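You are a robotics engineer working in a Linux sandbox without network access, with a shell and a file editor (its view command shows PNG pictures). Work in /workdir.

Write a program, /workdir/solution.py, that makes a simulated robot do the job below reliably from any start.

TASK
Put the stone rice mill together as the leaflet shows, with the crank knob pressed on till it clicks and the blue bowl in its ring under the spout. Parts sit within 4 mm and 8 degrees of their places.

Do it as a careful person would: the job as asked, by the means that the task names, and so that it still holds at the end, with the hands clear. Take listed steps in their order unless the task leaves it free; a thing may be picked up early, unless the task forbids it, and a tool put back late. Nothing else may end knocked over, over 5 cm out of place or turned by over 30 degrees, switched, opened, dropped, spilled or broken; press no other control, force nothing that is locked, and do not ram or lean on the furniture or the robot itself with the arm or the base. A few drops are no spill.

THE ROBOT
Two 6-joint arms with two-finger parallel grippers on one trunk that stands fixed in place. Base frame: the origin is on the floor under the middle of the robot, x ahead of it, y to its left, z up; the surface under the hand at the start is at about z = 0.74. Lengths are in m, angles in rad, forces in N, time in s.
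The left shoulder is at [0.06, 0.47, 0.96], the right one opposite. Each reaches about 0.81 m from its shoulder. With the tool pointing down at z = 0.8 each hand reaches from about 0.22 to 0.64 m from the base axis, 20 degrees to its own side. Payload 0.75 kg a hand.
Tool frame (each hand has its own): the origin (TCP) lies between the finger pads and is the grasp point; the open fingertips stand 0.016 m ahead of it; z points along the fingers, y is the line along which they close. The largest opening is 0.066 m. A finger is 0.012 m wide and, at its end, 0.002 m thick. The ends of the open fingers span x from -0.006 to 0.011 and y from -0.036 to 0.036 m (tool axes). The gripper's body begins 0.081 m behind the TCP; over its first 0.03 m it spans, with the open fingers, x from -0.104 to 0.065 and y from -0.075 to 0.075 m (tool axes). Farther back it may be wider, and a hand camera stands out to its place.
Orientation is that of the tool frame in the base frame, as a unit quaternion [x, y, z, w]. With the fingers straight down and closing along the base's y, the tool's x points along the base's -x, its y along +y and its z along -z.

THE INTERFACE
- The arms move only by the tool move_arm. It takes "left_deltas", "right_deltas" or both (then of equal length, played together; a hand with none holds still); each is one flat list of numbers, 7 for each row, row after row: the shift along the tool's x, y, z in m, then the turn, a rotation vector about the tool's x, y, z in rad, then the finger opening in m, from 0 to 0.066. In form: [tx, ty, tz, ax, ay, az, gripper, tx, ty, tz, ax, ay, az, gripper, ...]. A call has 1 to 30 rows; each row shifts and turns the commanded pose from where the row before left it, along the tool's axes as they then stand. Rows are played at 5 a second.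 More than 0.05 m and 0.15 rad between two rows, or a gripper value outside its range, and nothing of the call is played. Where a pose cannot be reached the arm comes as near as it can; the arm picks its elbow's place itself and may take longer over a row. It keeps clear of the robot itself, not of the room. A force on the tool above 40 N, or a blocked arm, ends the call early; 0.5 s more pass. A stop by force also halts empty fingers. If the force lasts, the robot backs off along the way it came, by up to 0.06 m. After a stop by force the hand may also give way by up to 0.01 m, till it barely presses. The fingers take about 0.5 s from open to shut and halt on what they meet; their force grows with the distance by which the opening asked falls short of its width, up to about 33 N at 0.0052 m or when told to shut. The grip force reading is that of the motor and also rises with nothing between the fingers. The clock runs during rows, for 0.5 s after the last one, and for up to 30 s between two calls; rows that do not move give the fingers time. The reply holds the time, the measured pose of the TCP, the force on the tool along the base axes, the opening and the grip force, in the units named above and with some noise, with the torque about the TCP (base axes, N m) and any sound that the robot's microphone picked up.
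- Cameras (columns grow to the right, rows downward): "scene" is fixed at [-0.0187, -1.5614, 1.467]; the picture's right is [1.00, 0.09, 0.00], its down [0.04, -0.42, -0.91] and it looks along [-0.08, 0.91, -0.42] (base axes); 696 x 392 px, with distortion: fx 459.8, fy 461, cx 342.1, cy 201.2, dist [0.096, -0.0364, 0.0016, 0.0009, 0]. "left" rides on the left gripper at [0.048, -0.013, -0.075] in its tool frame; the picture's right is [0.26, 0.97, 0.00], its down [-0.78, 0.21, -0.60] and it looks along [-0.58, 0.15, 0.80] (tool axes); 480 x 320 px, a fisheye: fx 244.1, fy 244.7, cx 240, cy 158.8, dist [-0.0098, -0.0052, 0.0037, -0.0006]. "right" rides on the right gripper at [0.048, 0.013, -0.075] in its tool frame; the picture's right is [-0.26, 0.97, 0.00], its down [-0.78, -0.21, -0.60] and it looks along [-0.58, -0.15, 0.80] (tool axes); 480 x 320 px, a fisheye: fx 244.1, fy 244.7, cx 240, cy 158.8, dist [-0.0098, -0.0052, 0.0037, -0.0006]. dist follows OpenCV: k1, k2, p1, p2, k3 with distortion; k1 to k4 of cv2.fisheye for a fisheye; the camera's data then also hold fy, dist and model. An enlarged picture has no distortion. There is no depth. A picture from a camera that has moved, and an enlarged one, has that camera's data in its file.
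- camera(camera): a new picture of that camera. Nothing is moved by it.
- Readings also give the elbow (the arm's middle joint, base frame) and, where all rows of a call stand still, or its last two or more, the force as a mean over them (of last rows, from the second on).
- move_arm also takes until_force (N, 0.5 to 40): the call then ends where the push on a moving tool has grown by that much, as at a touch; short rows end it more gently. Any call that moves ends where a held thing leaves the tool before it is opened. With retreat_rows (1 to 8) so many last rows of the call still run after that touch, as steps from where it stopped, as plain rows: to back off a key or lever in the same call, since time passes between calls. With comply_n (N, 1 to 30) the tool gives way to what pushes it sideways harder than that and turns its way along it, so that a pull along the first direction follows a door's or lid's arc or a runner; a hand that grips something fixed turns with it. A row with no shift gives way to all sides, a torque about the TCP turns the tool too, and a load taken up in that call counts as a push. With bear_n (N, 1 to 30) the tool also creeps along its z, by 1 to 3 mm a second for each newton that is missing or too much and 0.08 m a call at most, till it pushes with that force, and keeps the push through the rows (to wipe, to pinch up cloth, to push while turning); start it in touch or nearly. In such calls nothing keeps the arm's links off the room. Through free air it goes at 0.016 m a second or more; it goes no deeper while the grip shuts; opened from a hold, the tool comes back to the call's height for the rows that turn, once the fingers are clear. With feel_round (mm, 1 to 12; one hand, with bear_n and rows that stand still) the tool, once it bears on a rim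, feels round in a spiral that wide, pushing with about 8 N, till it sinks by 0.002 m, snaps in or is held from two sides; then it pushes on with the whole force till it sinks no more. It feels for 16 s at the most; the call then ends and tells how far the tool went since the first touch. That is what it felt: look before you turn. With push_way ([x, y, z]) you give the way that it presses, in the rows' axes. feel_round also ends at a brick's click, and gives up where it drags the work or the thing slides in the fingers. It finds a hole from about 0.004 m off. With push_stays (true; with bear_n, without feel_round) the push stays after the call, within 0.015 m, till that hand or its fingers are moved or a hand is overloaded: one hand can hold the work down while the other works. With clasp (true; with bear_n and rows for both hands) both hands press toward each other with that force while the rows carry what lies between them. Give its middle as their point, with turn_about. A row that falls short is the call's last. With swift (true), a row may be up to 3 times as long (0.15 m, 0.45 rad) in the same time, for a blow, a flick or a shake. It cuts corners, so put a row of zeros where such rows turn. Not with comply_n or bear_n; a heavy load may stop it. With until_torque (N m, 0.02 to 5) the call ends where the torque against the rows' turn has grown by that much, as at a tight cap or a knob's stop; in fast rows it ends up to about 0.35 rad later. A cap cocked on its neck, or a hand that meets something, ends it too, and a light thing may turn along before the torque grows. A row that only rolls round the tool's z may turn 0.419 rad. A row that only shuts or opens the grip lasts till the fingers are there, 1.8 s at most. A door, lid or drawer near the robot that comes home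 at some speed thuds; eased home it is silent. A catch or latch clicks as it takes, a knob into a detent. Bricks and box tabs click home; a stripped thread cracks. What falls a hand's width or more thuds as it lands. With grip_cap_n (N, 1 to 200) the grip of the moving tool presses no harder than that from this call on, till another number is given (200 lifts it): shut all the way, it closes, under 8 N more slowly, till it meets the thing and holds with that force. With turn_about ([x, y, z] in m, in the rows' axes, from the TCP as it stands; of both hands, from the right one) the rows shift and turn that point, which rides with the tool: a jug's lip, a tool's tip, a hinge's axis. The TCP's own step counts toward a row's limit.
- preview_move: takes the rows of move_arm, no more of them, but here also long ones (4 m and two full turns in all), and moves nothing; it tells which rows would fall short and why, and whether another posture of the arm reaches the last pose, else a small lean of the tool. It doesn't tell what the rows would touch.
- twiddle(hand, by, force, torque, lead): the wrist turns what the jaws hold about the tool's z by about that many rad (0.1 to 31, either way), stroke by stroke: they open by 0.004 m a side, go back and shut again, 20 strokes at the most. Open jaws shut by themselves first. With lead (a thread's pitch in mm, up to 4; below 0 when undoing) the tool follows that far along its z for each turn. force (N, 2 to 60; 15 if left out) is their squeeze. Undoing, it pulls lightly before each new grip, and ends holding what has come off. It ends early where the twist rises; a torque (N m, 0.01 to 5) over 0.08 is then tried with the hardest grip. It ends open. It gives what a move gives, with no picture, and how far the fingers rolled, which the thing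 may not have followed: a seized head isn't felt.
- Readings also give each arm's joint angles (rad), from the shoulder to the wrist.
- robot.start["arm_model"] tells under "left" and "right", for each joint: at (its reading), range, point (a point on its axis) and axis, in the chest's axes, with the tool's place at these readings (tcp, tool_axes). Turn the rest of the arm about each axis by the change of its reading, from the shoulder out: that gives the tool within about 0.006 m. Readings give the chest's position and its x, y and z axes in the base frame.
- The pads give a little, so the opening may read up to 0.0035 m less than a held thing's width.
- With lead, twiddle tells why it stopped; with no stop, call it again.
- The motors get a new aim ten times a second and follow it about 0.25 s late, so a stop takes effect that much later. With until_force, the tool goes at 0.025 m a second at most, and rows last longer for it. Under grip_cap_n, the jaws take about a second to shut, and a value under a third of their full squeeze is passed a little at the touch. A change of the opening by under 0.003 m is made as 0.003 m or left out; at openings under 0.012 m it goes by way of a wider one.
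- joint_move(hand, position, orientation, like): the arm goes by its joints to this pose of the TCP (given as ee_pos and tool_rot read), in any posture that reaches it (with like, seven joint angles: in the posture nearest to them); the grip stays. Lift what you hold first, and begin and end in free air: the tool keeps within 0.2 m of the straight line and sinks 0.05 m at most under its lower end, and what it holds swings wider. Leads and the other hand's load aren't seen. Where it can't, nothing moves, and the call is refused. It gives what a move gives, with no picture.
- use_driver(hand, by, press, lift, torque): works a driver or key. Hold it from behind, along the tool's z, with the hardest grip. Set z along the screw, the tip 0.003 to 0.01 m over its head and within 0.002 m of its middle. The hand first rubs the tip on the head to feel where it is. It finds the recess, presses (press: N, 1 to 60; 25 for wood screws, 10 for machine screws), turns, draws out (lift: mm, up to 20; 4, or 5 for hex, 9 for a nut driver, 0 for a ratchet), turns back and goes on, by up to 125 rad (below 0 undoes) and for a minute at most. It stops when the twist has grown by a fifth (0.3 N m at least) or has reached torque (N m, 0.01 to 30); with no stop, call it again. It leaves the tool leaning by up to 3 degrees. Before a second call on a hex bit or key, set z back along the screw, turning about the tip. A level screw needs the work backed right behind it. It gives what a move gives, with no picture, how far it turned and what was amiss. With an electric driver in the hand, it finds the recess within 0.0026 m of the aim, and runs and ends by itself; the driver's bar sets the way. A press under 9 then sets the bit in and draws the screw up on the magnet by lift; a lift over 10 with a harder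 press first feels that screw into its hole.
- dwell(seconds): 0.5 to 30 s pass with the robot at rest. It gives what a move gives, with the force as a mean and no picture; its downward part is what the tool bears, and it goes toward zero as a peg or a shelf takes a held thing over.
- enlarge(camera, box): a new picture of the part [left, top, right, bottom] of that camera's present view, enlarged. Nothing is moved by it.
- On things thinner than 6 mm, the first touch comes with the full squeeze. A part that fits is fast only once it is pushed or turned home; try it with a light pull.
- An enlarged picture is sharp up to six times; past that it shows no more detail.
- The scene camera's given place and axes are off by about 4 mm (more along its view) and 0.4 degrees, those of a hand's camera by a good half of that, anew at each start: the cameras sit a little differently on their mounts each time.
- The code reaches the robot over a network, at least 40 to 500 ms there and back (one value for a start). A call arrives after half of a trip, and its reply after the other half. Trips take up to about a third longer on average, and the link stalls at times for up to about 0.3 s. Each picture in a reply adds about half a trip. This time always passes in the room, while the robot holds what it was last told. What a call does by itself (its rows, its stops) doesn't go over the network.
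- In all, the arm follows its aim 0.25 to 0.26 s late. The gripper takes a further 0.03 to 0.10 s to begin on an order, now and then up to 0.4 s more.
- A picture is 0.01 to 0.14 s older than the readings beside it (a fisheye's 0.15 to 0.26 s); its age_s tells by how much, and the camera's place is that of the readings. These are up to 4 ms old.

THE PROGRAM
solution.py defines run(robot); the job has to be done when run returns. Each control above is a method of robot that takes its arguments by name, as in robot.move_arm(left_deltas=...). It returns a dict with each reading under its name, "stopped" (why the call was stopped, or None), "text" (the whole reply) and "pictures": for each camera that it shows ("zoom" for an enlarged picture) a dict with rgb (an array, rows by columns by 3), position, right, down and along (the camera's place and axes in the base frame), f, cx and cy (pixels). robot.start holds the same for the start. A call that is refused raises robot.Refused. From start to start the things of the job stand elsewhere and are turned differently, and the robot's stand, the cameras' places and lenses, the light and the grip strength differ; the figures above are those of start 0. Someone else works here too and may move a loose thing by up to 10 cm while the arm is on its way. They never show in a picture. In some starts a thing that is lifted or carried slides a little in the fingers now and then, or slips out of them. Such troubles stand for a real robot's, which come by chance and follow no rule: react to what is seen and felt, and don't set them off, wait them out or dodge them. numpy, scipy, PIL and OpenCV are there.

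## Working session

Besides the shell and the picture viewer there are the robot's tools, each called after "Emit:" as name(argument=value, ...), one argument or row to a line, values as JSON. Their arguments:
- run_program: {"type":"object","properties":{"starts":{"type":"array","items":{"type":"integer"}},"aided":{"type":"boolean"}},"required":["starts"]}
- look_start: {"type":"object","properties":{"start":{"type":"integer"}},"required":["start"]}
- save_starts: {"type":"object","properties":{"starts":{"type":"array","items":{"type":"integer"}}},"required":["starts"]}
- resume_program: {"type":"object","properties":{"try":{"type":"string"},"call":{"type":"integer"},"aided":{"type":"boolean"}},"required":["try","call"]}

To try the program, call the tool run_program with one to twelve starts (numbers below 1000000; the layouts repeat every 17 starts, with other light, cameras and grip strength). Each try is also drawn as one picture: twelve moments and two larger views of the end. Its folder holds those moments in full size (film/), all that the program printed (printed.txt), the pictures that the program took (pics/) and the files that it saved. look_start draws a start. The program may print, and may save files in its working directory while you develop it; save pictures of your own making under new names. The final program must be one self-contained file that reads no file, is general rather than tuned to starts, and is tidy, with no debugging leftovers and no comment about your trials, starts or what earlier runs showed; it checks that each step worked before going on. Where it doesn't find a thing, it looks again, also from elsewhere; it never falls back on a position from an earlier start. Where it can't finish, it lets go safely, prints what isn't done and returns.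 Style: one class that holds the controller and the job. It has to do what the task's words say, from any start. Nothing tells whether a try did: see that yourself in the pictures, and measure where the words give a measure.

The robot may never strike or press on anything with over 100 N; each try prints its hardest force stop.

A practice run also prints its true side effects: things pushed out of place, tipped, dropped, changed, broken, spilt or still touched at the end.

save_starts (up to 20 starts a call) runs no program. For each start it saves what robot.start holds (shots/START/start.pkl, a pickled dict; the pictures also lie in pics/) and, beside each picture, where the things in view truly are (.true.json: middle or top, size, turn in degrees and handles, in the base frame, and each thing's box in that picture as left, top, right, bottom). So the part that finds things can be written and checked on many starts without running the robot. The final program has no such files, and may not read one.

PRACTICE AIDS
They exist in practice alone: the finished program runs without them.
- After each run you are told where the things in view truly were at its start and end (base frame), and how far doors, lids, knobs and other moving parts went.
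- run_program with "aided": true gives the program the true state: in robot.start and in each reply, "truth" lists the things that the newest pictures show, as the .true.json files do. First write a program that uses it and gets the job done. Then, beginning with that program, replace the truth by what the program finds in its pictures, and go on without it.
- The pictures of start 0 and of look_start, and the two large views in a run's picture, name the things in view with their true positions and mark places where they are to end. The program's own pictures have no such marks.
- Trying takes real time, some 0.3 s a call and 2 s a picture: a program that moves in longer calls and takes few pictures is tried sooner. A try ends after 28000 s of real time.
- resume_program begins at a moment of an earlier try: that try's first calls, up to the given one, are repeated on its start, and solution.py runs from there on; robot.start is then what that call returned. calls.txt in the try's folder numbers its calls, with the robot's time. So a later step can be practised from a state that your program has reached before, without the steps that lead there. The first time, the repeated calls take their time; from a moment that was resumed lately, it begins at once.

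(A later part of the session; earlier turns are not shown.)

```bash
cd /workdir && sed -n 1,440p src/f_job.py
```

```text
# ----------------------------------------------------------------- the job

SURE, PLAUSIBLE, FAINT = 0.48, 0.25, 0.14  # scores of a part that has been sighted
SAG = 5 * MM  # how far a hand hangs below its aim
BENT_ELBOW = 0.68  # with a straighter elbow the joints' friction reads as a large force on the tool
SHOULDER_DRAG = 0.06  # how much more a rising shoulder trails its aim, in rad for each metre of reach


class MillAssembler:
    """Controls both arms and does the job. A step that does not work out raises RuntimeError."""

    def __init__(self, robot):
        self.robot = robot
        self.readings = dict(robot.start)
        self.lens = {hand: robot.start['pictures'][hand] for hand in HANDS}
        self.mount, self.bias = {}, dict.fromkeys(HANDS, 0.0)
        for hand in HANDS:  # the cameras' places are the reference; the tools' readings lie a little off it
            read, camera = self.read_pose(hand), self.told_pose(self.lens[hand])
            self.mount[hand] = shift(MOUNT[hand]) @ turn(rotation_vector(inverse(read) @ camera))
            self.bias[hand] = apply(read, MOUNT[hand]) - origin(camera)
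        self.aim = {hand: self.read_pose(hand) for hand in HANDS}
        self.opening = dict.fromkeys(HANDS, WIDE_OPEN)
        self.load = dict.fromkeys(HANDS, 0.0)  # upward force that each hand is to bring up
        self.lead = dict.fromkeys(HANDS, 0.0)  # how far the joints' aims lie ahead for that
        self.errors = {hand: np.zeros(12) for hand in HANDS}  # six of the joints, six of the camera's mount
        self.white = {hand: np.ones(3) for hand in HANDS}
        self.table = Record(shape=[block((150, 1000), (-1000, 1000), (-40, 0))], pose=shift(0.74 * Z))
        self.mill = Record(shape=MILL, pose=None, round=False, seated=True)
        self.board = Record(shape=BOARD_WITH_MARGIN, pose=None)
        self.leaflet = Record(shape=LEAFLET, pose=None)
        self.parts = {part.name: part for part in leaflet_parts()}
        self.held = {hand: None for hand in HANDS}
        self.clicked = False

    # ---- readings

    def read_pose(self, hand):
        rotation = Rotation.from_quat(self.readings[hand + '_tool_rot']).as_rotvec()
        return shift(np.array(self.readings[hand + '_ee_pos']) - self.bias[hand]) @ turn(rotation)

    @staticmethod
    def told_pose(picture):
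        axes = Rotation.from_matrix(np.c_[picture['right'], picture['down'], picture['along']])
        return shift(picture['position']) @ turn(axes.as_rotvec())

    def corrected(self, hand, T):
        """The true tool pose for one as read."""
        return forward(hand, joints(hand, T) + self.errors[hand][:6])

    def tool(self, hand):
        return self.corrected(hand, self.read_pose(hand))

    def camera_on(self, hand, tool):
        return tool @ self.mount[hand] @ twist(self.errors[hand][6:], np.zeros(3))

    def width(self, hand):
        return self.readings[hand + '_gripper_width']

    # ---- moving

    def play(self, hand, poses, boost=0.0):
        """Sends the hand through the true poses, one row each; the boost raises the shoulder's aim."""
        q = joints(hand, np.array(poses))
        leads = self.load[hand] * jacobian(hand, q)[..., 5] / STIFFNESS
        leads[:, 1] -= boost
        aims, self.lead[hand] = forward(hand, q + leads - self.errors[hand][:6]), leads[-1]
        for first in range(0, len(aims), 30):
            rows = []
            for aim in aims[first:first + 30]:
                step = inverse(self.aim[hand]) @ aim
                motion = np.r_[origin(step), rotation_vector(step)]
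                motion = (motion / max(1, norm(motion[:3]) / 0.049, norm(motion[3:]) / 0.148)).round(6)
                self.aim[hand] = self.aim[hand] @ shift(motion[:3]) @ turn(motion[3:])
                rows += [*motion.tolist(), self.opening[hand]]
            self.readings.update(self.robot.move_arm(**{hand + '_deltas': rows}))
            self.clicked |= bool(re.search(r'heard.*(click|snap)', self.readings['text'], re.IGNORECASE))
            if self.readings['stopped']:
                self.aim[hand], self.lead[hand] = self.read_pose(hand), 0.0
                raise RuntimeError(f"the {hand} arm was stopped: {self.readings['stopped']}")
            if norm(origin(self.aim[hand]) - origin(self.read_pose(hand))) > 0.12:
                self.pin_aim(hand, shift(2 * SAG * Z) @ self.read_pose(hand))
                raise RuntimeError(f'the {hand} arm fell short of its way')

    def pin_aim(self, hand, aim):
        """Gives the robot the hand's aim outright, so that it is again the one that is reckoned with here."""
        try:
            self.readings.update(self.robot.joint_move(
                hand=hand, position=origin(aim).tolist(), like=self.readings[hand + '_joint angles'],
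                orientation=Rotation.from_matrix(aim[:3, :3]).as_quat().tolist()))
            self.aim[hand], self.lead[hand] = aim, 0.0
        except self.robot.Refused:
            pass

    def aimed(self, hand):
        return forward(hand, joints(hand, self.aim[hand]) + self.errors[hand][:6] - self.lead[hand])

    def follow(self, hand, path, speed):
        """Goes along a dense path at up to speed metres a row, easing in and out."""
        path = np.concatenate([[self.aimed(hand)], path])
        steps = inverse(path[:-1]) @ path[1:]
        effort = np.maximum(norm(origin(steps)) / speed, norm(rotation_vector(steps)) / min(4 * speed, 0.12))
        marks = np.r_[0, np.cumsum(effort + 1e-9)]
        count = int(marks[-1] + 1.5) + 1
        pace = np.minimum(np.minimum(np.arange(1, count + 1), np.arange(count, 0, -1)) / 2.5, 1)
        places = np.interp(np.cumsum(pace) / pace.sum() * marks[-1], marks, np.arange(len(path)))
        index = np.minimum(places.astype(int), len(steps) - 1)
        shares = (places - index)[:, None]
        poses = path[index] @ shift(shares * origin(steps[index])) @ turn(shares * rotation_vector(steps[index]))
        q = joints(hand, np.r_[path[:1], poses])
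        rising = (np.diff(q[:, 1]) < 0) * (not self.load[hand])
        boost = rising * SHOULDER_DRAG * norm((origin(arm_frames(hand, q[1:])[1]) - SHOULDER[hand])[:, :2])
        self.play(hand, [*poses, path[-1]], (np.r_[0, boost] + np.r_[boost, boost[-1]]) / 2)

    def things(self, *without):
        """Everything on the table whose place is known."""
        bodies = [self.table, Record(shape=STAND, pose=np.eye(4)), self.mill, self.board, self.leaflet, *self.parts.values()]
        skipped = [*without, *self.held.values()]
        return [body for body in bodies if body.pose is not None and not any(body is s for s in skipped)]

    def obstacles(self, hand):
        return self.things() + arm_bodies(other(hand), self.tool(other(hand)), self.width(other(hand)))

    def try_travel(self, hand, goal):
        """Takes the hand to the pose along a clear way; tells whether there was one."""
        part, opening = self.held[hand], max(self.width(hand), self.opening[hand])
        path = route(hand, self.tool(hand), goal, opening, self.obstacles(hand), part)
        if path is not None:
            self.follow(hand, shift(SAG * Z) @ path, 0.04 if not part else 0.008 if part.weight else 0.03)
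        return path is not None

    def travel(self, hand, goal):
        if not self.try_travel(hand, goal):
            raise RuntimeError(f'the {hand} arm has no clear way')

    def foot(self, hand):
        """The point that the hand is steered by, in the tool's frame: the held part's foot, or the tool's origin."""
        return origin(self.held[hand].in_hand) if self.held[hand] else np.zeros(3)

    def miss(self, hand, goal):
        """The motion about the foot that is left until the tool is at the goal."""
        return gap(self.tool(hand) @ shift(self.foot(hand)), goal @ shift(self.foot(hand)))

    def steer(self, hand, goal, advance, gain=0.7, way=-Z):
        """One small step along the way that also makes up for the error across it; gives the distance left.

        Near the goal the wrist takes over the corrections from the shoulder, whose friction swallows small ones.
        """
        part, error = self.held[hand], self.miss(hand, goal)
        left = error[3:] @ way
        error[3:] -= left * way
        rates = jacobian(hand, joints(hand, self.tool(hand)), self.foot(hand)).T
        ahead = np.linalg.solve(rates, np.r_[0, 0, 0, advance * way])
        bearable = np.array([0.5 * DEG, 0.5 * DEG, (5 if part and part.round else 1) * DEG, 0.1 * MM, 0.1 * MM, 0.1 * MM])
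        easy = np.array([0.03, 0.004 + max(left, 0), 0.03, 0.05, 0.05, 0.05]) if way[2] else np.ones(6)
        least = [-1, -ahead[1] if part and part.weight else -1, -1, -1, -1, -1]
        step = lsq_linear(np.r_[rates / bearable[:, None], np.diag(1 / easy)], np.r_[gain * error / bearable, np.zeros(6)],
                          (least, 1), 'bvls').x
        self.play(hand, [forward(hand, joints(hand, self.aimed(hand)) + ahead + step)])
        return self.miss(hand, goal)[3:] @ way

    def lag(self, hand):
        return origin(self.aimed(hand)) - origin(self.tool(hand)) - SAG * Z

    def approach(self, hand, goal, way=-Z):
        """Comes to the pose in ever shorter steps, which keeps the joints sliding and the hand on its line."""
        left = self.miss(hand, goal)[3:] @ way
        while left > 0.7 * MM:
            left = self.steer(hand, goal, np.clip((left - 5 * MM) / 2, 1.5 * MM, 9 * MM), way=way)
            if self.lag(hand) @ way > (40 if self.load[hand] else 13) * MM:
                raise RuntimeError(f'the {hand} hand met something on its way')

    def press(self, hand, goal, push, gain=0.0):
        """Goes on down until the tool has fallen behind its aim by the push; gives its height over the goal."""
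        left, behind = -self.miss(hand, goal)[5], 0.0
        while behind < push and left > -6 * MM:
            step, pulling = np.clip(left / 6, 2 * MM, 4 * MM), self.lag(hand)[2] > 2 * SAG
            before, left = left, self.steer(hand, goal, step, gain)
            behind = 0.0 if pulling else max(0.0, behind + 0.8 * step - (before - left))
        return left

    def wiggle(self, hand, radius):
        """Circles the aim sideways, which frees a part that sticks; a stretched arm does it from the wrist."""
        aim, angles = self.aimed(hand), np.arange(1, 17) * np.pi / 3
        radii = radius * np.minimum(np.minimum(np.arange(1, 17), np.arange(15, -1, -1)) / 4, 1)
        offsets, wrist = np.c_[radii * np.cos(angles), radii * np.sin(angles), 0 * radii], apply(aim, -HAND_LENGTH * Z)
        swings = twist(np.c_[np.cross(Z, offsets) / (apply(aim, self.foot(hand)) - wrist)[2], 0 * offsets], wrist)
        self.play(hand, (swings if joints(hand, aim)[2] < BENT_ELBOW + 0.15 else shift(offsets)) @ aim)

    def bear_down(self, hand, slip):
        """Presses down, harder and harder, until a click is heard or the hand slips down that far.

        The hand is kept from drifting sideways, which would cock the part.
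        """
        aim, start = self.aimed(hand), origin(self.tool(hand))
        try:
            for force in np.minimum(np.arange(2, 24), 18):
                drift = origin(self.tool(hand)) - start
                if self.clicked or drift[2] < -slip:
                    break
                aim, self.load[hand] = shift(drift * [-1, -1, 0]) @ aim, -force
                self.play(hand, [aim])
        except RuntimeError as trouble:
            print(f'While pressing: {trouble}.')
            aim = self.aimed(hand)
        self.load[hand] = 0.0
        self.play(hand, [shift((origin(self.tool(hand)) - origin(aim)) * [1, 1, 0]) @ aim] * 2)

    def rise(self, hand, height):
        """Goes up by at least the height, or as far as the mill leaves room over the held part."""
        start, part = self.aimed(hand), self.held[hand]
        if part:
            points = apply(self.tool(hand) @ part.in_hand, part.skin)
            top = points[points[:, 2] > points[:, 2].max() - 5 * MM]
            height = min(height, hit(self.mill, top, Z + 0 * top).min() - 4 * SAG)
        top = self.tool(hand)[2, 3] + height
        if part and part.weight:
            path = straight(start, raised(hand, start, top + 3 * SAG))
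            return self.follow(hand, hoisted(hand, np.r_[[start], path]), 0.006)
        self.follow(hand, straight(start, raised(hand, start, top + 2 * SAG)), 0.012)
        start, short = self.aimed(hand), top - self.tool(hand)[2, 3]
        if short > SAG:
            self.follow(hand, straight(start, raised(hand, start, start[2, 3] + short)), 0.012)

    def set_fingers(self, hand, opening):
        self.opening[hand] = opening
        self.play(hand, [self.aimed(hand)])

    def park(self, hand):
        """Draws the arm back to its own side."""
        side = np.sign(SHOULDER[hand][1])
        goal = shift([0.31, 0.42 * side, 1.08]) @ spin(Z, -0.2 * side) @ spin(Y, np.pi)
        if norm(origin(self.tool(hand)) - origin(goal)) > 0.03:
            self.travel(hand, goal)
            self.pin_aim(hand, self.aim[hand])
        self.clear_view(hand)

    def clear_view(self, hand):
        """Opens empty fingers, which are otherwise in the camera's way."""
        if self.opening[hand] < WIDE_OPEN and not self.held[hand]:
            self.set_fingers(hand, WIDE_OPEN)

    # ---- looking

    def look(self, hand, point, size):
        """An enlarged picture around the point, about size metres across there."""
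        lens = self.lens[hand]
        local = apply(inverse(self.camera_on(hand, self.tool(hand))), point)
        middle = np.array([lens['cx'], lens['cy']]) + lens['f'] * angle_between(local, Z) * unit(local[:2])
        half = np.clip(lens['f'] * np.arctan(size / 2 / norm(local)), 36, 155)
        middle = np.clip(middle, half, np.array(lens['rgb'].shape[1::-1]) - half)
        box = np.r_[middle - half, middle + half].round().astype(int).tolist()
        picture = self.robot.enlarge(camera=hand, box=box)['pictures']['zoom']
        read = self.told_pose(picture) @ inverse(self.mount[hand])
        tool = self.corrected(hand, read)
        fingers = Record(shape=finger(1, self.width(hand)) + finger(-1, self.width(hand)), pose=tool)
        return Record(hand=hand, read=read, tool=tool, pose=self.camera_on(hand, tool), directions={}, colours=None,
                      focal=np.array([picture['f'], picture.get('fy', picture['f'])]),
                      centre=np.array([picture['cx'], picture['cy']]), white=self.white[hand],
                      image=cv2.GaussianBlur(picture['rgb'].astype(np.float32) + 12, (0, 0), 0.7),
                      blockers=[fingers, *arm_bodies(other(hand), self.tool(other(hand)), self.width(other(hand)))])

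    def go_to_see(self, hand, target, options):
        """Moves to the first viewpoint that is within reach and clear; tells whether there was one."""
        poses = viewpoints(hand, target, np.array(options, float) * [1, DEG, DEG, DEG])
        poses = poses[(strain(hand, poses) < 2) & (joints(hand, poses)[:, 2] > BENT_ELBOW)]
        poses = poses[clearance(hand, poses, WIDE_OPEN, self.obstacles(hand)) > 0.025]
        eyes = origin(self.camera_on(hand, poses))
        screens = arm_bodies(other(hand), self.tool(other(hand)), self.width(other(hand)))
        poses = poses[np.min([hit(body, eyes, target - eyes) for body in screens], axis=0) > 0.9]
        arrived = any(self.try_travel(hand, T) for T in poses[:3])
        if arrived:
            self.clear_view(hand)
        return arrived

    # ---- calibrating

    def find_mill(self, hand):
        """Looks for the mill base all over the table, from one place after another."""
        height = self.table.pose[2, 3] + 12 * MM
        for y, bearing in ((0.05, 0), (-0.15, 15), (0.25, -15), (-0.3, -15), (0.4, 15)):
            target = np.array([0.52, y, 0.86])
            if self.go_to_see(hand, target, [(d, bearing, e, 0) for e in (55, 45, 35, 25) for d in (0.38, 0.44, 0.5)]):
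                mill = spot_mill(self.look(hand, target, 0.7), height)
                if mill:
                    self.mill.pose = shift([*origin(mill.pose)[:2], height]) @ spin(Z, heading(mill.pose[:3, 0]))
                    return
        raise RuntimeError('the mill base was not found')

    def calibrate(self):
        """Learns the errors of the joints and camera mounts from views of the mill base."""
        sightings, self.errors = [], {hand: np.zeros(12) for hand in HANDS}
        self.park('right')
        self.find_mill('left')
        for hand in HANDS:
            self.park(other(hand))
            stations = [(0, 50, 0), (35, 40, 35), (30, 65, -35), (-10, 30, -40), (-35, 45, 30), (-30, 65, -30),
                        (0, 28, 0), (0, 68, 40), (15, 50, 0), (-15, 55, 10), (20, 32, -15), (-20, 35, 15)]
            count = 0
            for i, (bearing, elevation, roll) in enumerate(stations):
                target = apply(self.mill.pose, [0.02, 0, 0.1])
                options = [(d, bearing * k, elevation * k + 35 * (1 - k), roll)
                           for k in (1, 0.75, 0.5, 0.25) for d in (0.26, 0.3, 0.34, 0.38, 0.42, 0.46)[2 * (i % 2):]]
                if count < 8 and self.go_to_see(hand, target, options):
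                    view = self.look(hand, target, 0.36)
                    mill = sight_mill(view, self.mill.pose, 0.04 if count > 1 else 0.16)
                    if mill:
                        sightings.append((view, inverse(view.pose) @ mill.pose))
                        self.solve_errors(sightings)
                        count += 1
            if count < 5:
                raise RuntimeError(f'the {hand} arm could not be calibrated')
            self.white[hand] = np.median([bed_colour(*s) for s in sightings if s[0].hand == hand], axis=0)
        self.table.pose = shift((self.mill.pose[2, 3] - 12 * MM) * Z)

    def solve_errors(self, sightings):
        """Sets the arms' errors and the mill's place to what explains the sightings best."""
        expected = np.r_[[3 * DEG] * 6, [0.3 * DEG] * 3, 2 * MM, 2 * MM, 4 * MM]
        height = self.table.pose[2, 3] + 12 * MM
        by_hand = {hand: [(view.read, seen) for view, seen in sightings if view.hand == hand] for hand in HANDS}

        def misfit(x):
            self.errors = {'left': x[:12], 'right': x[12:24]}
            self.mill.pose = shift(x[24:27]) @ spin(Z, x[27])
            terms = [x[:12] / expected, x[12:24] / expected, [(x[26] - height) / (2 * MM)]]
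            for hand, pairs in by_hand.items():
                if pairs:
                    read, seen = np.swapaxes(pairs, 0, 1)
                    error = inverse(self.mill.pose) @ self.camera_on(hand, self.corrected(hand, read)) @ seen
                    terms += [rotation_vector(error).ravel() / (0.25 * DEG),
                              (apply(error, 0.1 * Z) - 0.1 * Z).ravel() / (0.6 * MM)]
            return np.concatenate(terms)

        guess = np.r_[self.errors['left'], self.errors['right'], origin(self.mill.pose), heading(self.mill.pose[:3, 0])]
        misfit(least_squares(misfit, guess, loss='soft_l1', x_scale=0.01, max_nfev=25).x)

    # ---- finding

    def visit(self, hand, target):
        """Takes a hand's camera to where it has a wide view of the target."""
        self.park(other(hand))
        return self.go_to_see(hand, target, [(d, 0, e, 0) for e in (65, 55, 45, 35) for d in (0.36, 0.42)])

    def find_board(self):
        """Finds the board from views of both its ends; the leaflet stands behind it."""
        views = []
        for hand in HANDS[::-1]:
            for x, y in ((0.58, 0.36), (0.38, 0.33)):
                target = np.array([x, self.mill.pose[1, 3] + y * np.sign(SHOULDER[hand][1]), self.mill.pose[2, 3]])
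                if self.visit(hand, target):
                    views.append(self.look(hand, target, 0.55))
        self.board.pose = self.leaflet.pose = spot_board(views, self.mill).pose

    def levels(self):
        """Heights of the top faces on which a part may rest."""
        return self.mill.pose[2, 3] + np.array([-12, 0, 11, 98, 112, 150]) * MM

    def likely_spots(self, view, part, thorough):
        """Where the view shows the part's colour; if thorough, also at the fringes of larger things of that colour."""
        known, spots = [body for body in self.parts.values() if body.score > SURE] + [self.mill], []
        for scale, most in ((0.55, 3), (0.2, 9))[:1 + thorough]:
            for spot in colour_spots(view, part, known, self.mill.pose[2, 3] + 0.015, scale):
                near_board = abs(apply(inverse(self.board.pose), spot)[:2] - [0, 0.04]) < [0.56 + 0.1 * thorough, 0.28]
                if near_board.all() and len(spots) < most and all(norm(spot - s) > 0.6 * part.radius for s in spots):
                    spots.append(spot)
        return spots

    def scan(self, hand, target, size, thorough):
        """Looks around the target for the parts that are not well known, and closely at each likely spot."""
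        if all(part.score > SURE for part in self.parts.values()):
            return
        wide = self.look(hand, target, size)
        for part in sorted(self.parts.values(), key=lambda part: -part.radius):
            for point in self.likely_spots(wide, part, thorough) if part.score <= SURE else []:
                view = self.look(hand, point, 3 * part.radius + 0.03)
                rivals = [rival for rival in self.parts.values() if rival is part or rival.score <= SURE
                          and rival.colours == part.colours]
                best = max((identify(rival, view, point, self.things(*rivals), self.levels()) for rival in rivals),
                           key=lambda body: body.score)
                if best.score > max(PLAUSIBLE, self.parts[best.name].score):
                    self.parts[best.name].pose, self.parts[best.name].score = best.pose, best.score
                if part.score > SURE:
                    break

    def survey(self):
        """Looks from one place after another until all loose parts are found."""
        stations = [(hand, x, y * np.sign(SHOULDER[hand][1]))
                    for places in (((-0.08, 0.28), (0.1, 0.3), (-0.12, 0.06)), ((-0.14, 0.42), (0.1, 0.46), (0.14, 0.1)),
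                                   ((-0.2, 0.2), (0.0, 0.15), (-0.1, -0.15), (0.2, 0.3)))
                    for hand in HANDS for x, y in places]
        for number, (hand, x, y) in enumerate(stations):
            if all(part.score > (SURE if number < 12 else PLAUSIBLE) for part in self.parts.values()):
                break
            target = origin(self.board.pose) + [x, y, 0]
            if self.visit(hand, target):
                self.scan(hand, target, 0.5, thorough=number >= 6)
        for part in self.parts.values():
            if part.score <= PLAUSIBLE:
                raise RuntimeError(f'the {part.name} was not found')
            part.score = 1.0

    def refresh(self, hand, part):
        """Takes a close look at a resting part; searches for it if it is no longer where it was."""
        point = middle_of(part)
        view = self.look(hand, point, 2.4 * part.radius + 0.04)
        body = settled(part, view, self.things(part), 10 * MM)
        if body.score < SURE:
            body = identify(part, view, point, self.things(part), self.levels())
        if body.score > PLAUSIBLE:
            part.pose = body.pose
        else:
            self.seek(part)

    def seek(self, part):
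        """Searches for a part that is lost, first around its last known place."""
        point, parent, part.score = middle_of(part), self.parent(part), 0.0
        at_seat = parent.seated and norm(origin(part.pose) - apply(parent.pose, part.mouth)) < 0.04 + part.depth
        near, far = sorted(HANDS, key=lambda hand: norm(SHOULDER[hand] - point))
        point[2] = point[2] if at_seat else self.mill.pose[2, 3]
        for hand, aside in ((near, 0 * X), (far, 0 * X), (near, Y), (near, -Y), (near, -X), (near, X)):
            if part.score <= SURE and self.visit(hand, point + 0.12 * aside):
                if at_seat and not aside.any():
                    self.confirm(part, [hand])
                self.scan(hand, point + 0.12 * aside, 0.4, thorough=True)
        self.survey()

    def review(self):
        """Makes sure, from where the arms are parked, that the loose parts are still where they were."""
        for hand in HANDS:
            self.park(hand)
        for part in self.parts.values():
            if part.pose is not None and not part.seated and not (part.score and self.seems_in_place(part)):
                self.seek(part)
        self.survey()

    def seems_in_place(self, part):
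        """False if the nearer hand's camera has a good view of the part's place and does not see it there."""
        point, others, body = middle_of(part), self.things(part), changed(part)
        hand = 'left' if point[1] > -0.03 else 'right'
```

```bash
cd /workdir && sed -n 441,870p src/f_job.py
```

```text
        if self.faces(hand, point):
            view = self.look(hand, point, 3 * part.radius + 0.05)
            if share_in_view(part, view, others) > 0.7:
                settle(body, [view], others, 8 * MM)
        return body.score > FAINT

    def faces(self, hand, point):
        """Whether the point lies well within the view of the hand's camera."""
        local = apply(inverse(self.camera_on(hand, self.tool(hand))), point)
        return (abs(angle_between(local, Z) * unit(local[:2])) < [0.85, 0.55]).all()

    def sight_load(self, hand, views, *targets):
        """Fits the held part, which may have slid in the fingers, and the bodies that it is to meet."""
        part, tool = self.held[hand], views[0].tool
        others = self.things(*(target.source for target in targets))
        trials = []
        for reach, swivel in ((0, 0), (4 * MM, 6 * DEG), (14 * MM, 22 * DEG), (4 * MM, 64 * DEG)):
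            load, *rest = trial = [changed(part, pose=tool @ part.in_hand), *map(changed, targets)]
            if reach:
                slides = grid([0], span(swivel, 2 * DEG), [0], span(reach, 1.5 * MM), [0], span(reach, 1.5 * MM))
                search(load, views, tool @ twist(slides, np.zeros(3)) @ inverse(tool), [*others, *rest], 4.0)
            for _ in range(2):
                fit([(load, slack(np.array([1, 3, 1]) * DEG, np.array([2, 1, 2]) * MM, tool)),
                     *((target, target.slack) for target in rest)], views, others)
            trials.append((load.match - 0.02 * len(trials), trial))
            if load.match > (0.7 if reach else 0.75):
                break
        load, *rest = max(trials, key=lambda scored: scored[0])[1]
        part.pose, part.match, part.in_hand = load.pose, load.match, inverse(tool) @ load.pose
        return rest

    # ---- carrying

    def seat_pose(self, part, parent):
        """Where the part belongs, given its parent; the stone's bar points away from the spout."""
        return shift(apply(parent.pose, part.mouth) - part.depth * Z) @ spin(Z, heading(-self.mill.pose[:3, 0]))

    def parent(self, part):
        return self.parts.get(part.parent, self.mill)

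    def seat_places(self, part):
        """The part's seat; the stone may be set on at any turn, since it can be turned on its pivot."""
        seat, turns = self.seat_pose(part, self.parent(part)), spin(Z, np.arange(0, 360, 15 if part.round else 360) * DEG)
        places = []
        for yaw in [0.0] if part.round else np.arange(-180, 180, 5) * DEG:
            bar_end = apply(seat @ spin(Z, np.linspace(0, yaw)), 0.09 * X)  # it is hard to push where it is far away
            places.append(Record(poses=seat @ spin(Z, yaw) @ turns, seat=True, dragged=False, floor=0.0,
                                 costs=(yaw != 0) * (0.3 + 0.3 * abs(yaw) + 20 * max(bar_end[:, 0].max() - 0.55, 0)),
                                 lift=part.depth + (0.02 if part.weight else 0.03)))
        return places

    def plan(self, part):
        """The next leg of the part's way: straight to its seat or, if that is awkward, to a spot on the board."""
        bodies, places = self.things(part), [resting_place(part, part.pose), *self.seat_places(part)]
        leg = plan_carry(part, places, bodies)
        if leg is None or leg.cost > 2.5 * CARRY_COST:
            places += free_places(part, self.board, bodies[2:]) + (drag_places(part, bodies) if part.weight else [])
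            leg = plan_carry(part, places, bodies)
        if leg is None:
            part.score = 0.0  # it may have been seen wrongly
            raise RuntimeError(f'there is no way to carry the {part.name}')
        return leg

    def pick(self, part, hold):
        """Takes hold of the part; tells whether it was still where the hold expects it."""
        hand, part.pose = hold.hand, hold.pose
        self.park(other(hand))
        self.opening[hand] = hold.opening
        top = apply(part.pose, part.skin)[:, 2].max()
        self.travel(hand, raised(hand, hold.tool, max(top + 0.03, hold.tool[2, 3] + 0.04)))
        self.refresh(hand, part)
        if (norm(middle_of(part) - apply(hold.pose, part.shape[0].middle)) > 12 * MM
                or angle_between(part.pose[:3, 2], hold.pose[:3, 2]) > 12 * DEG):
            return False
        part.pose = min(part.pose @ part.likenesses, key=lambda pose: norm(gap(pose, hold.pose)[:3]))
        self.approach(hand, part.pose @ inverse(hold.pose) @ hold.tool)
        self.set_fingers(hand, 0.0)
        planned = inverse(hold.tool) @ hold.pose
        off = inverse(self.tool(hand)) @ part.pose @ inverse(planned)
        slide = np.r_[rotation_vector(off), origin(off)] * [0, 1, 0, 1, 0, 1]  # the fingers take out the rest
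        part.in_hand, self.held[hand] = twist(slide, np.zeros(3)) @ planned, part
        self.check_grip(hand)
        return True

    def check_grip(self, hand):
        part = self.held[hand]
        if not -5 * MM < self.width(hand) - part.grasps.width < 3 * MM:
            raise RuntimeError(f'the {part.name} is not rightly in the fingers')

    def load_view(self, hand, camera, points):
        """A picture, by either hand's camera, that shows the held part and the points."""
        part = self.held[hand]
        points = np.r_[apply(self.tool(hand) @ part.in_hand, part.skin), points]
        middle = (points.min(0) + points.max(0)) / 2
        return self.look(camera, middle, max(0.11, 2 * norm(points - middle).max() + 0.02))

    def aligned(self, hand, pose):
        """The tool pose that brings the held part to the pose; a round part's turn about its axis is left as it is."""
        part = self.held[hand]
        now = self.tool(hand) @ part.in_hand
        if part.round:
            pose = shift(origin(pose)) @ turn_onto(now[:3, 2], pose[:3, 2]) @ shift(-origin(now)) @ now
        return pose @ inverse(part.in_hand)

    def release(self, hand, opening):
        """Eases the arm, lets go and draws the hand up and away."""
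        part, tool = self.held[hand], self.tool(hand)
        if self.load[hand] or self.aimed(hand)[2, 3] < tool[2, 3]:
            self.load[hand] = 0.0
            self.play(hand, [shift(2 * MM * Z) @ tool] * 2)
        part.pose, self.held[hand] = tool @ part.in_hand, None
        self.set_fingers(hand, opening)
        self.rise(hand, apply(part.pose, part.skin)[:, 2].max() - tool[2, 3] + 0.03)

    def watch(self, hand, target, elevations=(25, 35)):
        """Sets the other hand's camera beside the target; gives the hands whose cameras now see it."""
        options = [(d, b, e, 0) for d in (0.24, 0.3, 0.37, 0.44, 0.52) for e in elevations for b in (0, 20, -20, 40, -40)]
        return [hand, other(hand)] if self.go_to_see(other(hand), target, options) else [hand]

    def set_down(self, hand, hold):
        """Stands or lays the held part on the board."""
        part = self.held[hand]
        self.travel(hand, shift(0.04 * Z) @ hold.pose @ inverse(part.in_hand))
        cameras = self.watch(hand, origin(hold.pose) + 0.04 * Z)
        self.check_grip(hand)
        self.sight_load(hand, [self.load_view(hand, camera, np.zeros((0, 3))) for camera in cameras])
        goal = self.aligned(hand, hold.pose)
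        self.approach(hand, shift(4 * MM * Z) @ goal)
        self.press(hand, goal, 3 * MM)
        self.release(hand, hold.opening)
        part.pose = shift((origin(part.pose) - origin(hold.pose)) * [1, 1, 0]) @ hold.pose

    def put_aside(self, hand):
        """Sets the held part down on a free spot of the board, from where it can be taken anew."""
        part, bodies = self.held[hand], self.things()
        part.pose = self.tool(hand) @ part.in_hand
        hold = min((best_hold(hand, part, place, inverse(part.in_hand), bodies)
                    for place in free_places(part, self.board, bodies[2:])), key=lambda hold: hold.cost, default=None)
        if hold is None or hold.cost == np.inf:
            raise RuntimeError(f'there is no free spot for the {part.name}')
        self.rise(hand, part.depth + 0.02)
        self.park(other(hand))
        self.set_down(hand, hold)

    def drag(self, hand, hold):
        """Slides the held part over the board, with half of its weight taken off."""
        self.load[hand] = self.held[hand].weight / 2
        self.follow(hand, shift(SAG * Z) @ straight(self.tool(hand), hold.tool), 0.004)
        self.release(hand, hold.opening)

    # ---- fitting

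    def sight_seat(self, hand, cameras, target, pose):
        """Looks at the held part and its target, the parent as last seen; gives the tool pose that seats the part."""
        part = self.held[hand]
        around = apply(target.pose, part.mouth) + grid([-1, 1], [-1, 1], [0]) * (0.045 if part.parent == 'mill' else 0.02)
        self.play(hand, [self.aimed(hand)] * 2)  # lets the arm come to rest
        self.check_grip(hand)
        views = [self.load_view(hand, camera, around) for camera in cameras]
        seen, = self.sight_load(hand, views, target)
        if seen.seen > 40 and seen.match < 0.72:  # it may stand farther off than a fit reaches
            moved, aside = changed(target), span(10 * MM, 1 * MM)
            search(moved, views, shift(grid(aside, aside, span(3 * MM, 1.5 * MM))), [part, *self.things(target.source)])
            seen = max(seen, *self.sight_load(hand, views, moved), key=lambda body: body.match)
        if part.match < 0.3 or seen.seen > 15 and seen.match < 0.35:
            raise RuntimeError(f'the {part.name} and its seat could not be lined up')
        target.pose = seen.pose
        return self.aligned(hand, shift(origin(self.seat_pose(part, target)) - origin(pose)) @ pose)

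    def lower_in(self, hand, goal):
        """Lowers the held part into its seat by feel, and frees it where it sticks."""
        part = self.held[hand]
        self.approach(hand, shift((part.depth - 0.5 * MM) * Z) @ goal)
        left, tries = self.press(hand, goal, 3 * MM, 0.6 * part.has_play), 0
        while left > 2 * MM and tries < 3:
            before, entered = left, left < part.depth - 3 * MM
            self.wiggle(hand, (2 + tries) * MM)
            left = self.press(hand, goal, (4 + tries if entered else 1.5) * MM, 0.6 * part.has_play)
            tries = 0 if left < before - 2 * MM else tries + 1

    def centre(self, hand, seated_tool):
        """Slides a part that has play in its seat to the middle of it."""
        for _ in range(4):
            goal = seated_tool()
            if norm(self.miss(hand, goal)[3:5]) < 1 * MM:
                return
            for _ in range(10):
                if norm(self.miss(hand, goal)[3:5]) > 0.5 * MM:
                    self.steer(hand, goal, 0.0, 0.5)

    def insert(self, hand, hold, lift):
        """Lines the held part up over its seat, lowers it in and lets go."""
        part = self.held[hand]
        parent = self.parent(part)
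        above, lean = shift(lift * Z) @ hold.pose @ inverse(part.in_hand), (1.2 if parent.round else 0.3) * DEG
        aside = min(rotate(parent.pose, part.lead_ins), key=lambda aside: strain(hand, shift(aside) @ above) + 20 * norm(aside)
                    + cramp(clearance(hand, shift(aside - 0.02 * Z) @ above, self.width(hand), self.things())))
        miss = self.miss(hand, above)
        if norm(miss[:3]) < 10 * DEG and norm(miss[3:5]) < 15 * MM:
            aside = 0 * aside
        else:
            self.travel(hand, shift(aside + SAG * Z) @ above)
        cameras = self.watch(hand, origin(hold.pose) + part.depth * Z)
        target = changed(parent, source=parent, slack=slack([lean, lean, 1 * DEG], 1 * MM))
        seated_tool = partial(self.sight_seat, hand, cameras, target, hold.pose)
        goal = shift((part.depth + 14 * MM) * Z) @ seated_tool()
        self.approach(hand, shift(aside) @ goal)
        if aside.any():
            self.approach(hand, goal, -unit(aside))
        self.lower_in(hand, seated_tool())
        if part.has_play:
            self.centre(hand, seated_tool)
        miss = self.miss(hand, seated_tool())
        if -miss[5] > max(0.45 * part.depth, 2.5 * MM) or norm(miss[3:5]) > 5 * MM:
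            raise RuntimeError(f'the {part.name} did not go in')
        if part.name == 'knob':
            self.clicked, pose = False, self.tool(hand) @ part.in_hand
            self.bear_down(hand, 3 * MM)
            part.in_hand = inverse(self.tool(hand)) @ pose  # the fingers may have slid down it
        self.release(hand, hold.opening)
        if parent.round:
            parent.pose = target.pose
        self.confirm(part, cameras)
        if not part.seated:
            raise RuntimeError(f'the {part.name} did not stay in its seat')

    def confirm(self, part, cameras):
        """Looks for the part at its seat. It counts as lost if it is not there, and as seated if it is home."""
        parent, others = changed(self.parent(part)), self.things(part, self.parent(part))
        home = self.seat_pose(part, parent)
        home = home @ spin(Z, heading(rotate(inverse(home), part.pose[:3, 0])))
        body = changed(part, pose=home)
        views = [self.look(camera, apply(parent.pose, part.mouth), 3 * part.radius + 0.06) for camera in cameras]
        aside = span(6 * MM, 1 * MM)
        search(body, views, shift(grid(aside, aside, np.arange(-3 * MM, part.depth + 3 * MM, 1 * MM))), [parent, *others])
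        fit([(body, slack(1 * DEG, 1 * MM)), (parent, slack(0.5 * DEG, 1 * MM))], views, others)
        off = origin(body.pose) - origin(self.seat_pose(part, parent))
        part.score = float(body.match > 0.45)
        part.seated = body.match > 0.45 and off[2] < 3.5 * MM and norm(off[:2]) < (2.5 if part.has_play else 8) * MM
        part.pose = body.pose if part.score else home

    def press_knob(self):
        """Presses the knob with shut fingertips, unless it has clicked already."""
        knob = self.parts['knob']
        self.assemble(knob)
        if self.clicked:
            return
        for hand in HANDS:
            self.park(hand)
        hand, touch = best_poke(top_pokes(21 * MM * Z), 0.0, shift(np.outer([0.02, 0], Z)) @ knob.pose, self.things())
        self.opening[hand] = 0.0
        self.travel(hand, shift(0.04 * Z) @ knob.pose @ touch)
        body = changed(knob)
        views = [self.look(camera, middle_of(knob), 0.11) for camera in self.watch(hand, middle_of(knob))]
        for _ in range(2):
            fit([(body, slack(0, 2 * MM))], views, self.things(knob))
        if body.match < 0.45:
            knob.seated, knob.score = False, 0.0
            raise RuntimeError('the knob is no longer on the pin')
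        self.approach(hand, shift(3 * MM * Z) @ body.pose @ touch)
        self.press(hand, body.pose @ touch, 3 * MM)
        self.bear_down(hand, 8 * MM)
        self.rise(hand, 0.03)
        if not self.clicked:
            raise RuntimeError('the knob did not click')

    # ---- turning the stone

    def sight_stone(self, hand, reach):
        """Measures how the stone is turned on its pivot, with all that it carries; gives the turn that is left."""
        stone = self.parts['stone']
        view = self.look(hand, apply(stone.pose, [0.02, 0, 0.05]), 0.22)
        others, nudges = self.things(stone), twist(np.outer(span(7 * DEG, 1 * DEG), np.r_[Z, 0, 0, 0]), origin(stone.pose))
        body = max((changed(stone, pose=stone.pose @ spin(Z, yaw)) for yaw in span(reach, 12 * DEG)),
                   key=lambda body: search(body, [view], nudges, others, 3.0))
        fit([(body, slack([0, 0, 2 * DEG], 1 * MM))], [view], others)
        if body.match < 0.3:
            raise RuntimeError('the stone is not where it should be')
        self.note_turn(heading(rotate(inverse(stone.pose), body.pose[:3, 0])))
        return heading(rotate(inverse(stone.pose), -self.mill.pose[:3, 0]))

    def note_turn(self, angle):
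        motion = twist(np.r_[angle * Z, 0, 0, 0], origin(self.parts['stone'].pose))
        for part in self.parts.values():
            if part.seated and part.name not in ('peg', 'bush', 'bowl'):
                part.pose = motion @ part.pose

    def push_bar(self, angle):
        """Turns the stone by about the angle with shut fingers at its bar, while the other hand watches."""
        stone, sign = self.parts['stone'], np.sign(angle)
        start, done, aim = stone.pose, -sign * 12 * DEG, angle - sign * 3 * DEG
        hand, touch = best_poke(*bar_pokes(sign), start @ spin(Z, [done, angle / 2, angle]), self.things())
        self.park(other(hand))
        self.opening[hand] = 0.0
        self.travel(hand, shift(0.04 * Z) @ start @ spin(Z, done) @ touch)
        watched = len(self.watch(hand, apply(start, 0.05 * Z), (50, 35))) > 1
        self.approach(hand, start @ spin(Z, done) @ touch)
        for _ in range(12):
            while sign * (aim - done) > 0.3 * DEG:
                pose = start @ spin(Z, done)
                way = sign * unit(np.cross(Z, origin(pose @ touch) - origin(pose)))
                if self.lag(hand) @ way > 0.09:
                    break
                step = np.clip(abs(aim - done) / 2, 0.7 * DEG, 6 * DEG) * norm(origin(touch)[:2])
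                height = np.clip(self.miss(hand, pose @ touch)[5], -7 * MM, 3 * MM)  # friction holds the fingers
                self.steer(hand, shift(-height * Z) @ pose @ touch, step, way=way)
                done = wrap(heading(apply(inverse(start), origin(self.tool(hand)))) - heading(origin(touch)))
                if sign * done > 0:
                    self.note_turn(done - heading(rotate(inverse(start), stone.pose[:3, 0])))
            if watched:
                self.sight_stone(other(hand), 12 * DEG)
            left = sign * (angle - heading(rotate(inverse(start), stone.pose[:3, 0])))
            if not watched or left < 0.6 * DEG or sign * (aim - done) > 0.3 * DEG:
                break
            aim = done + sign * min(left if left < 2 * DEG else 0.7 * left, 12 * DEG)
        back = shift(SAG * Z) @ twist(np.r_[-sign * 8 * DEG * Z, 0, 0, 0], origin(start)) @ self.tool(hand)
        self.follow(hand, straight(self.aimed(hand), back), 0.004)
        self.rise(hand, 0.05)

    def turn_stone(self, tolerance):
        """Turns the stone until its bar points away from the spout."""
        hand = min(HANDS, key=lambda hand: norm(SHOULDER[hand] - origin(self.mill.pose)))
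        for _ in range(9):
            self.visit(hand, apply(self.parts['stone'].pose, 0.04 * Z))
            left = self.sight_stone(hand, np.pi)
            if abs(left) < tolerance:
                return
            self.push_bar(np.clip(left, -50 * DEG, 50 * DEG))
        raise RuntimeError('the stone could not be turned to its place')

    # ---- the whole job

    def still_holds(self, hand):
        """Whether the part is still in the fingers, by their opening and by sight."""
        part = self.held[hand]
        if self.width(hand) < part.grasps.width - 6 * MM:
            return False
        view = self.load_view(hand, hand, np.zeros((0, 3)))
        self.sight_load(hand, [view])
        return part.grasps.width > 6 * MM or rate(part, view, self.things()) > PLAUSIBLE

    def deliver(self, leg):
        """Takes the held part to the leg's end, trying again for as long as it stays in the fingers."""
        hand, part = leg.take.hand, self.held[leg.take.hand]
        self.load[hand], clear = part.weight, 0.0 if part.weight else 0.03
        for number in range(7 if part.weight else 4):
            try:
                short = leg.leave.pose[2, 3] + leg.place.lift - (self.tool(hand) @ part.in_hand)[2, 3] - SAG
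                self.rise(hand, np.clip(short, 0, part.depth + clear) if number else clear)
                self.check_grip(hand)
                return self.insert(hand, leg.leave, leg.place.lift) if leg.place.seat else self.set_down(hand, leg.leave)
            except RuntimeError as trouble:
                if not self.held[hand] or not self.still_holds(hand):
                    raise
                print(f'Trying again: {trouble}.')
        if not part.weight:
            self.put_aside(hand)
        raise RuntimeError(f'the {part.name} could not be brought to its place')

    def assemble(self, part):
        """Brings the part to its seat, leg by leg."""
        for _ in range(7):
            if part.seated:
                return
            self.review()
            leg = self.plan(part)
            if self.pick(part, leg.take):
                if leg.place.dragged:
                    self.drag(leg.take.hand, leg.leave)
                else:
                    self.deliver(leg)
        raise RuntimeError(f'the {part.name} does not get to its seat')

    def let_go(self, hand):
        """Lowers what the hand holds onto whatever is below, opens the fingers and lifts the hand clear."""
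        part = self.held[hand]
        if part and self.still_holds(hand):
            points = apply(self.tool(hand) @ part.in_hand, part.skin)
            drop = min(hit(body, points, -Z + 0 * points).min() for body in self.things())
            self.press(hand, shift(-min(drop, 0.3) * Z) @ self.tool(hand), 3 * MM)
        if part:
            self.release(hand, min(part.grasps.width + 0.02, WIDE_OPEN))
            part.score = 0.0
        elif clearance(hand, self.tool(hand), self.width(hand), self.things()) < 0.02:
            self.load[hand] = 0.0
            self.rise(hand, 0.05)

    def clear_hands(self):
        """Leaves both hands empty and out of the way, as far as that can be done."""
        for step, hand in product((self.let_go, self.let_go, self.park, self.park), HANDS):
            try:
                step(hand)
            except (RuntimeError, self.robot.Refused) as trouble:
                print(f'While clearing the hands: {trouble}.')

    def persist(self, step):
        """Does the step; after a trouble it clears the hands and tries again. Tells whether it worked."""
        for _ in range(5):
            try:
                step()
                return True
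            except (RuntimeError, self.robot.Refused) as trouble:
                print(f'Trouble: {trouble}.')
                self.clear_hands()
        return False

    def steps(self):
        """The job's steps in their order, each with what it achieves."""
        yield 'calibrating on the mill base', self.calibrate
        yield 'finding the board', self.find_board
        for part in self.parts.values():
            yield f'fitting the {part.name}', partial(self.assemble, part)
            if part.name == 'stone':
                yield 'turning the stone to its place', partial(self.turn_stone, 1.3 * DEG)
            if part.name == 'knob':
                yield 'pressing the knob till it clicks', self.press_knob
                yield 'checking the turn of the stone', partial(self.turn_stone, 2 * DEG)

    def run(self):
        steps = list(self.steps())
        while steps and self.persist(steps[0][1]):
            steps.pop(0)
        self.clear_hands()
        print(f"Not done: {', '.join(name for name, _ in steps)}." if steps else 'The mill is put together.')


def run(robot):
    MillAssembler(robot).run()
```

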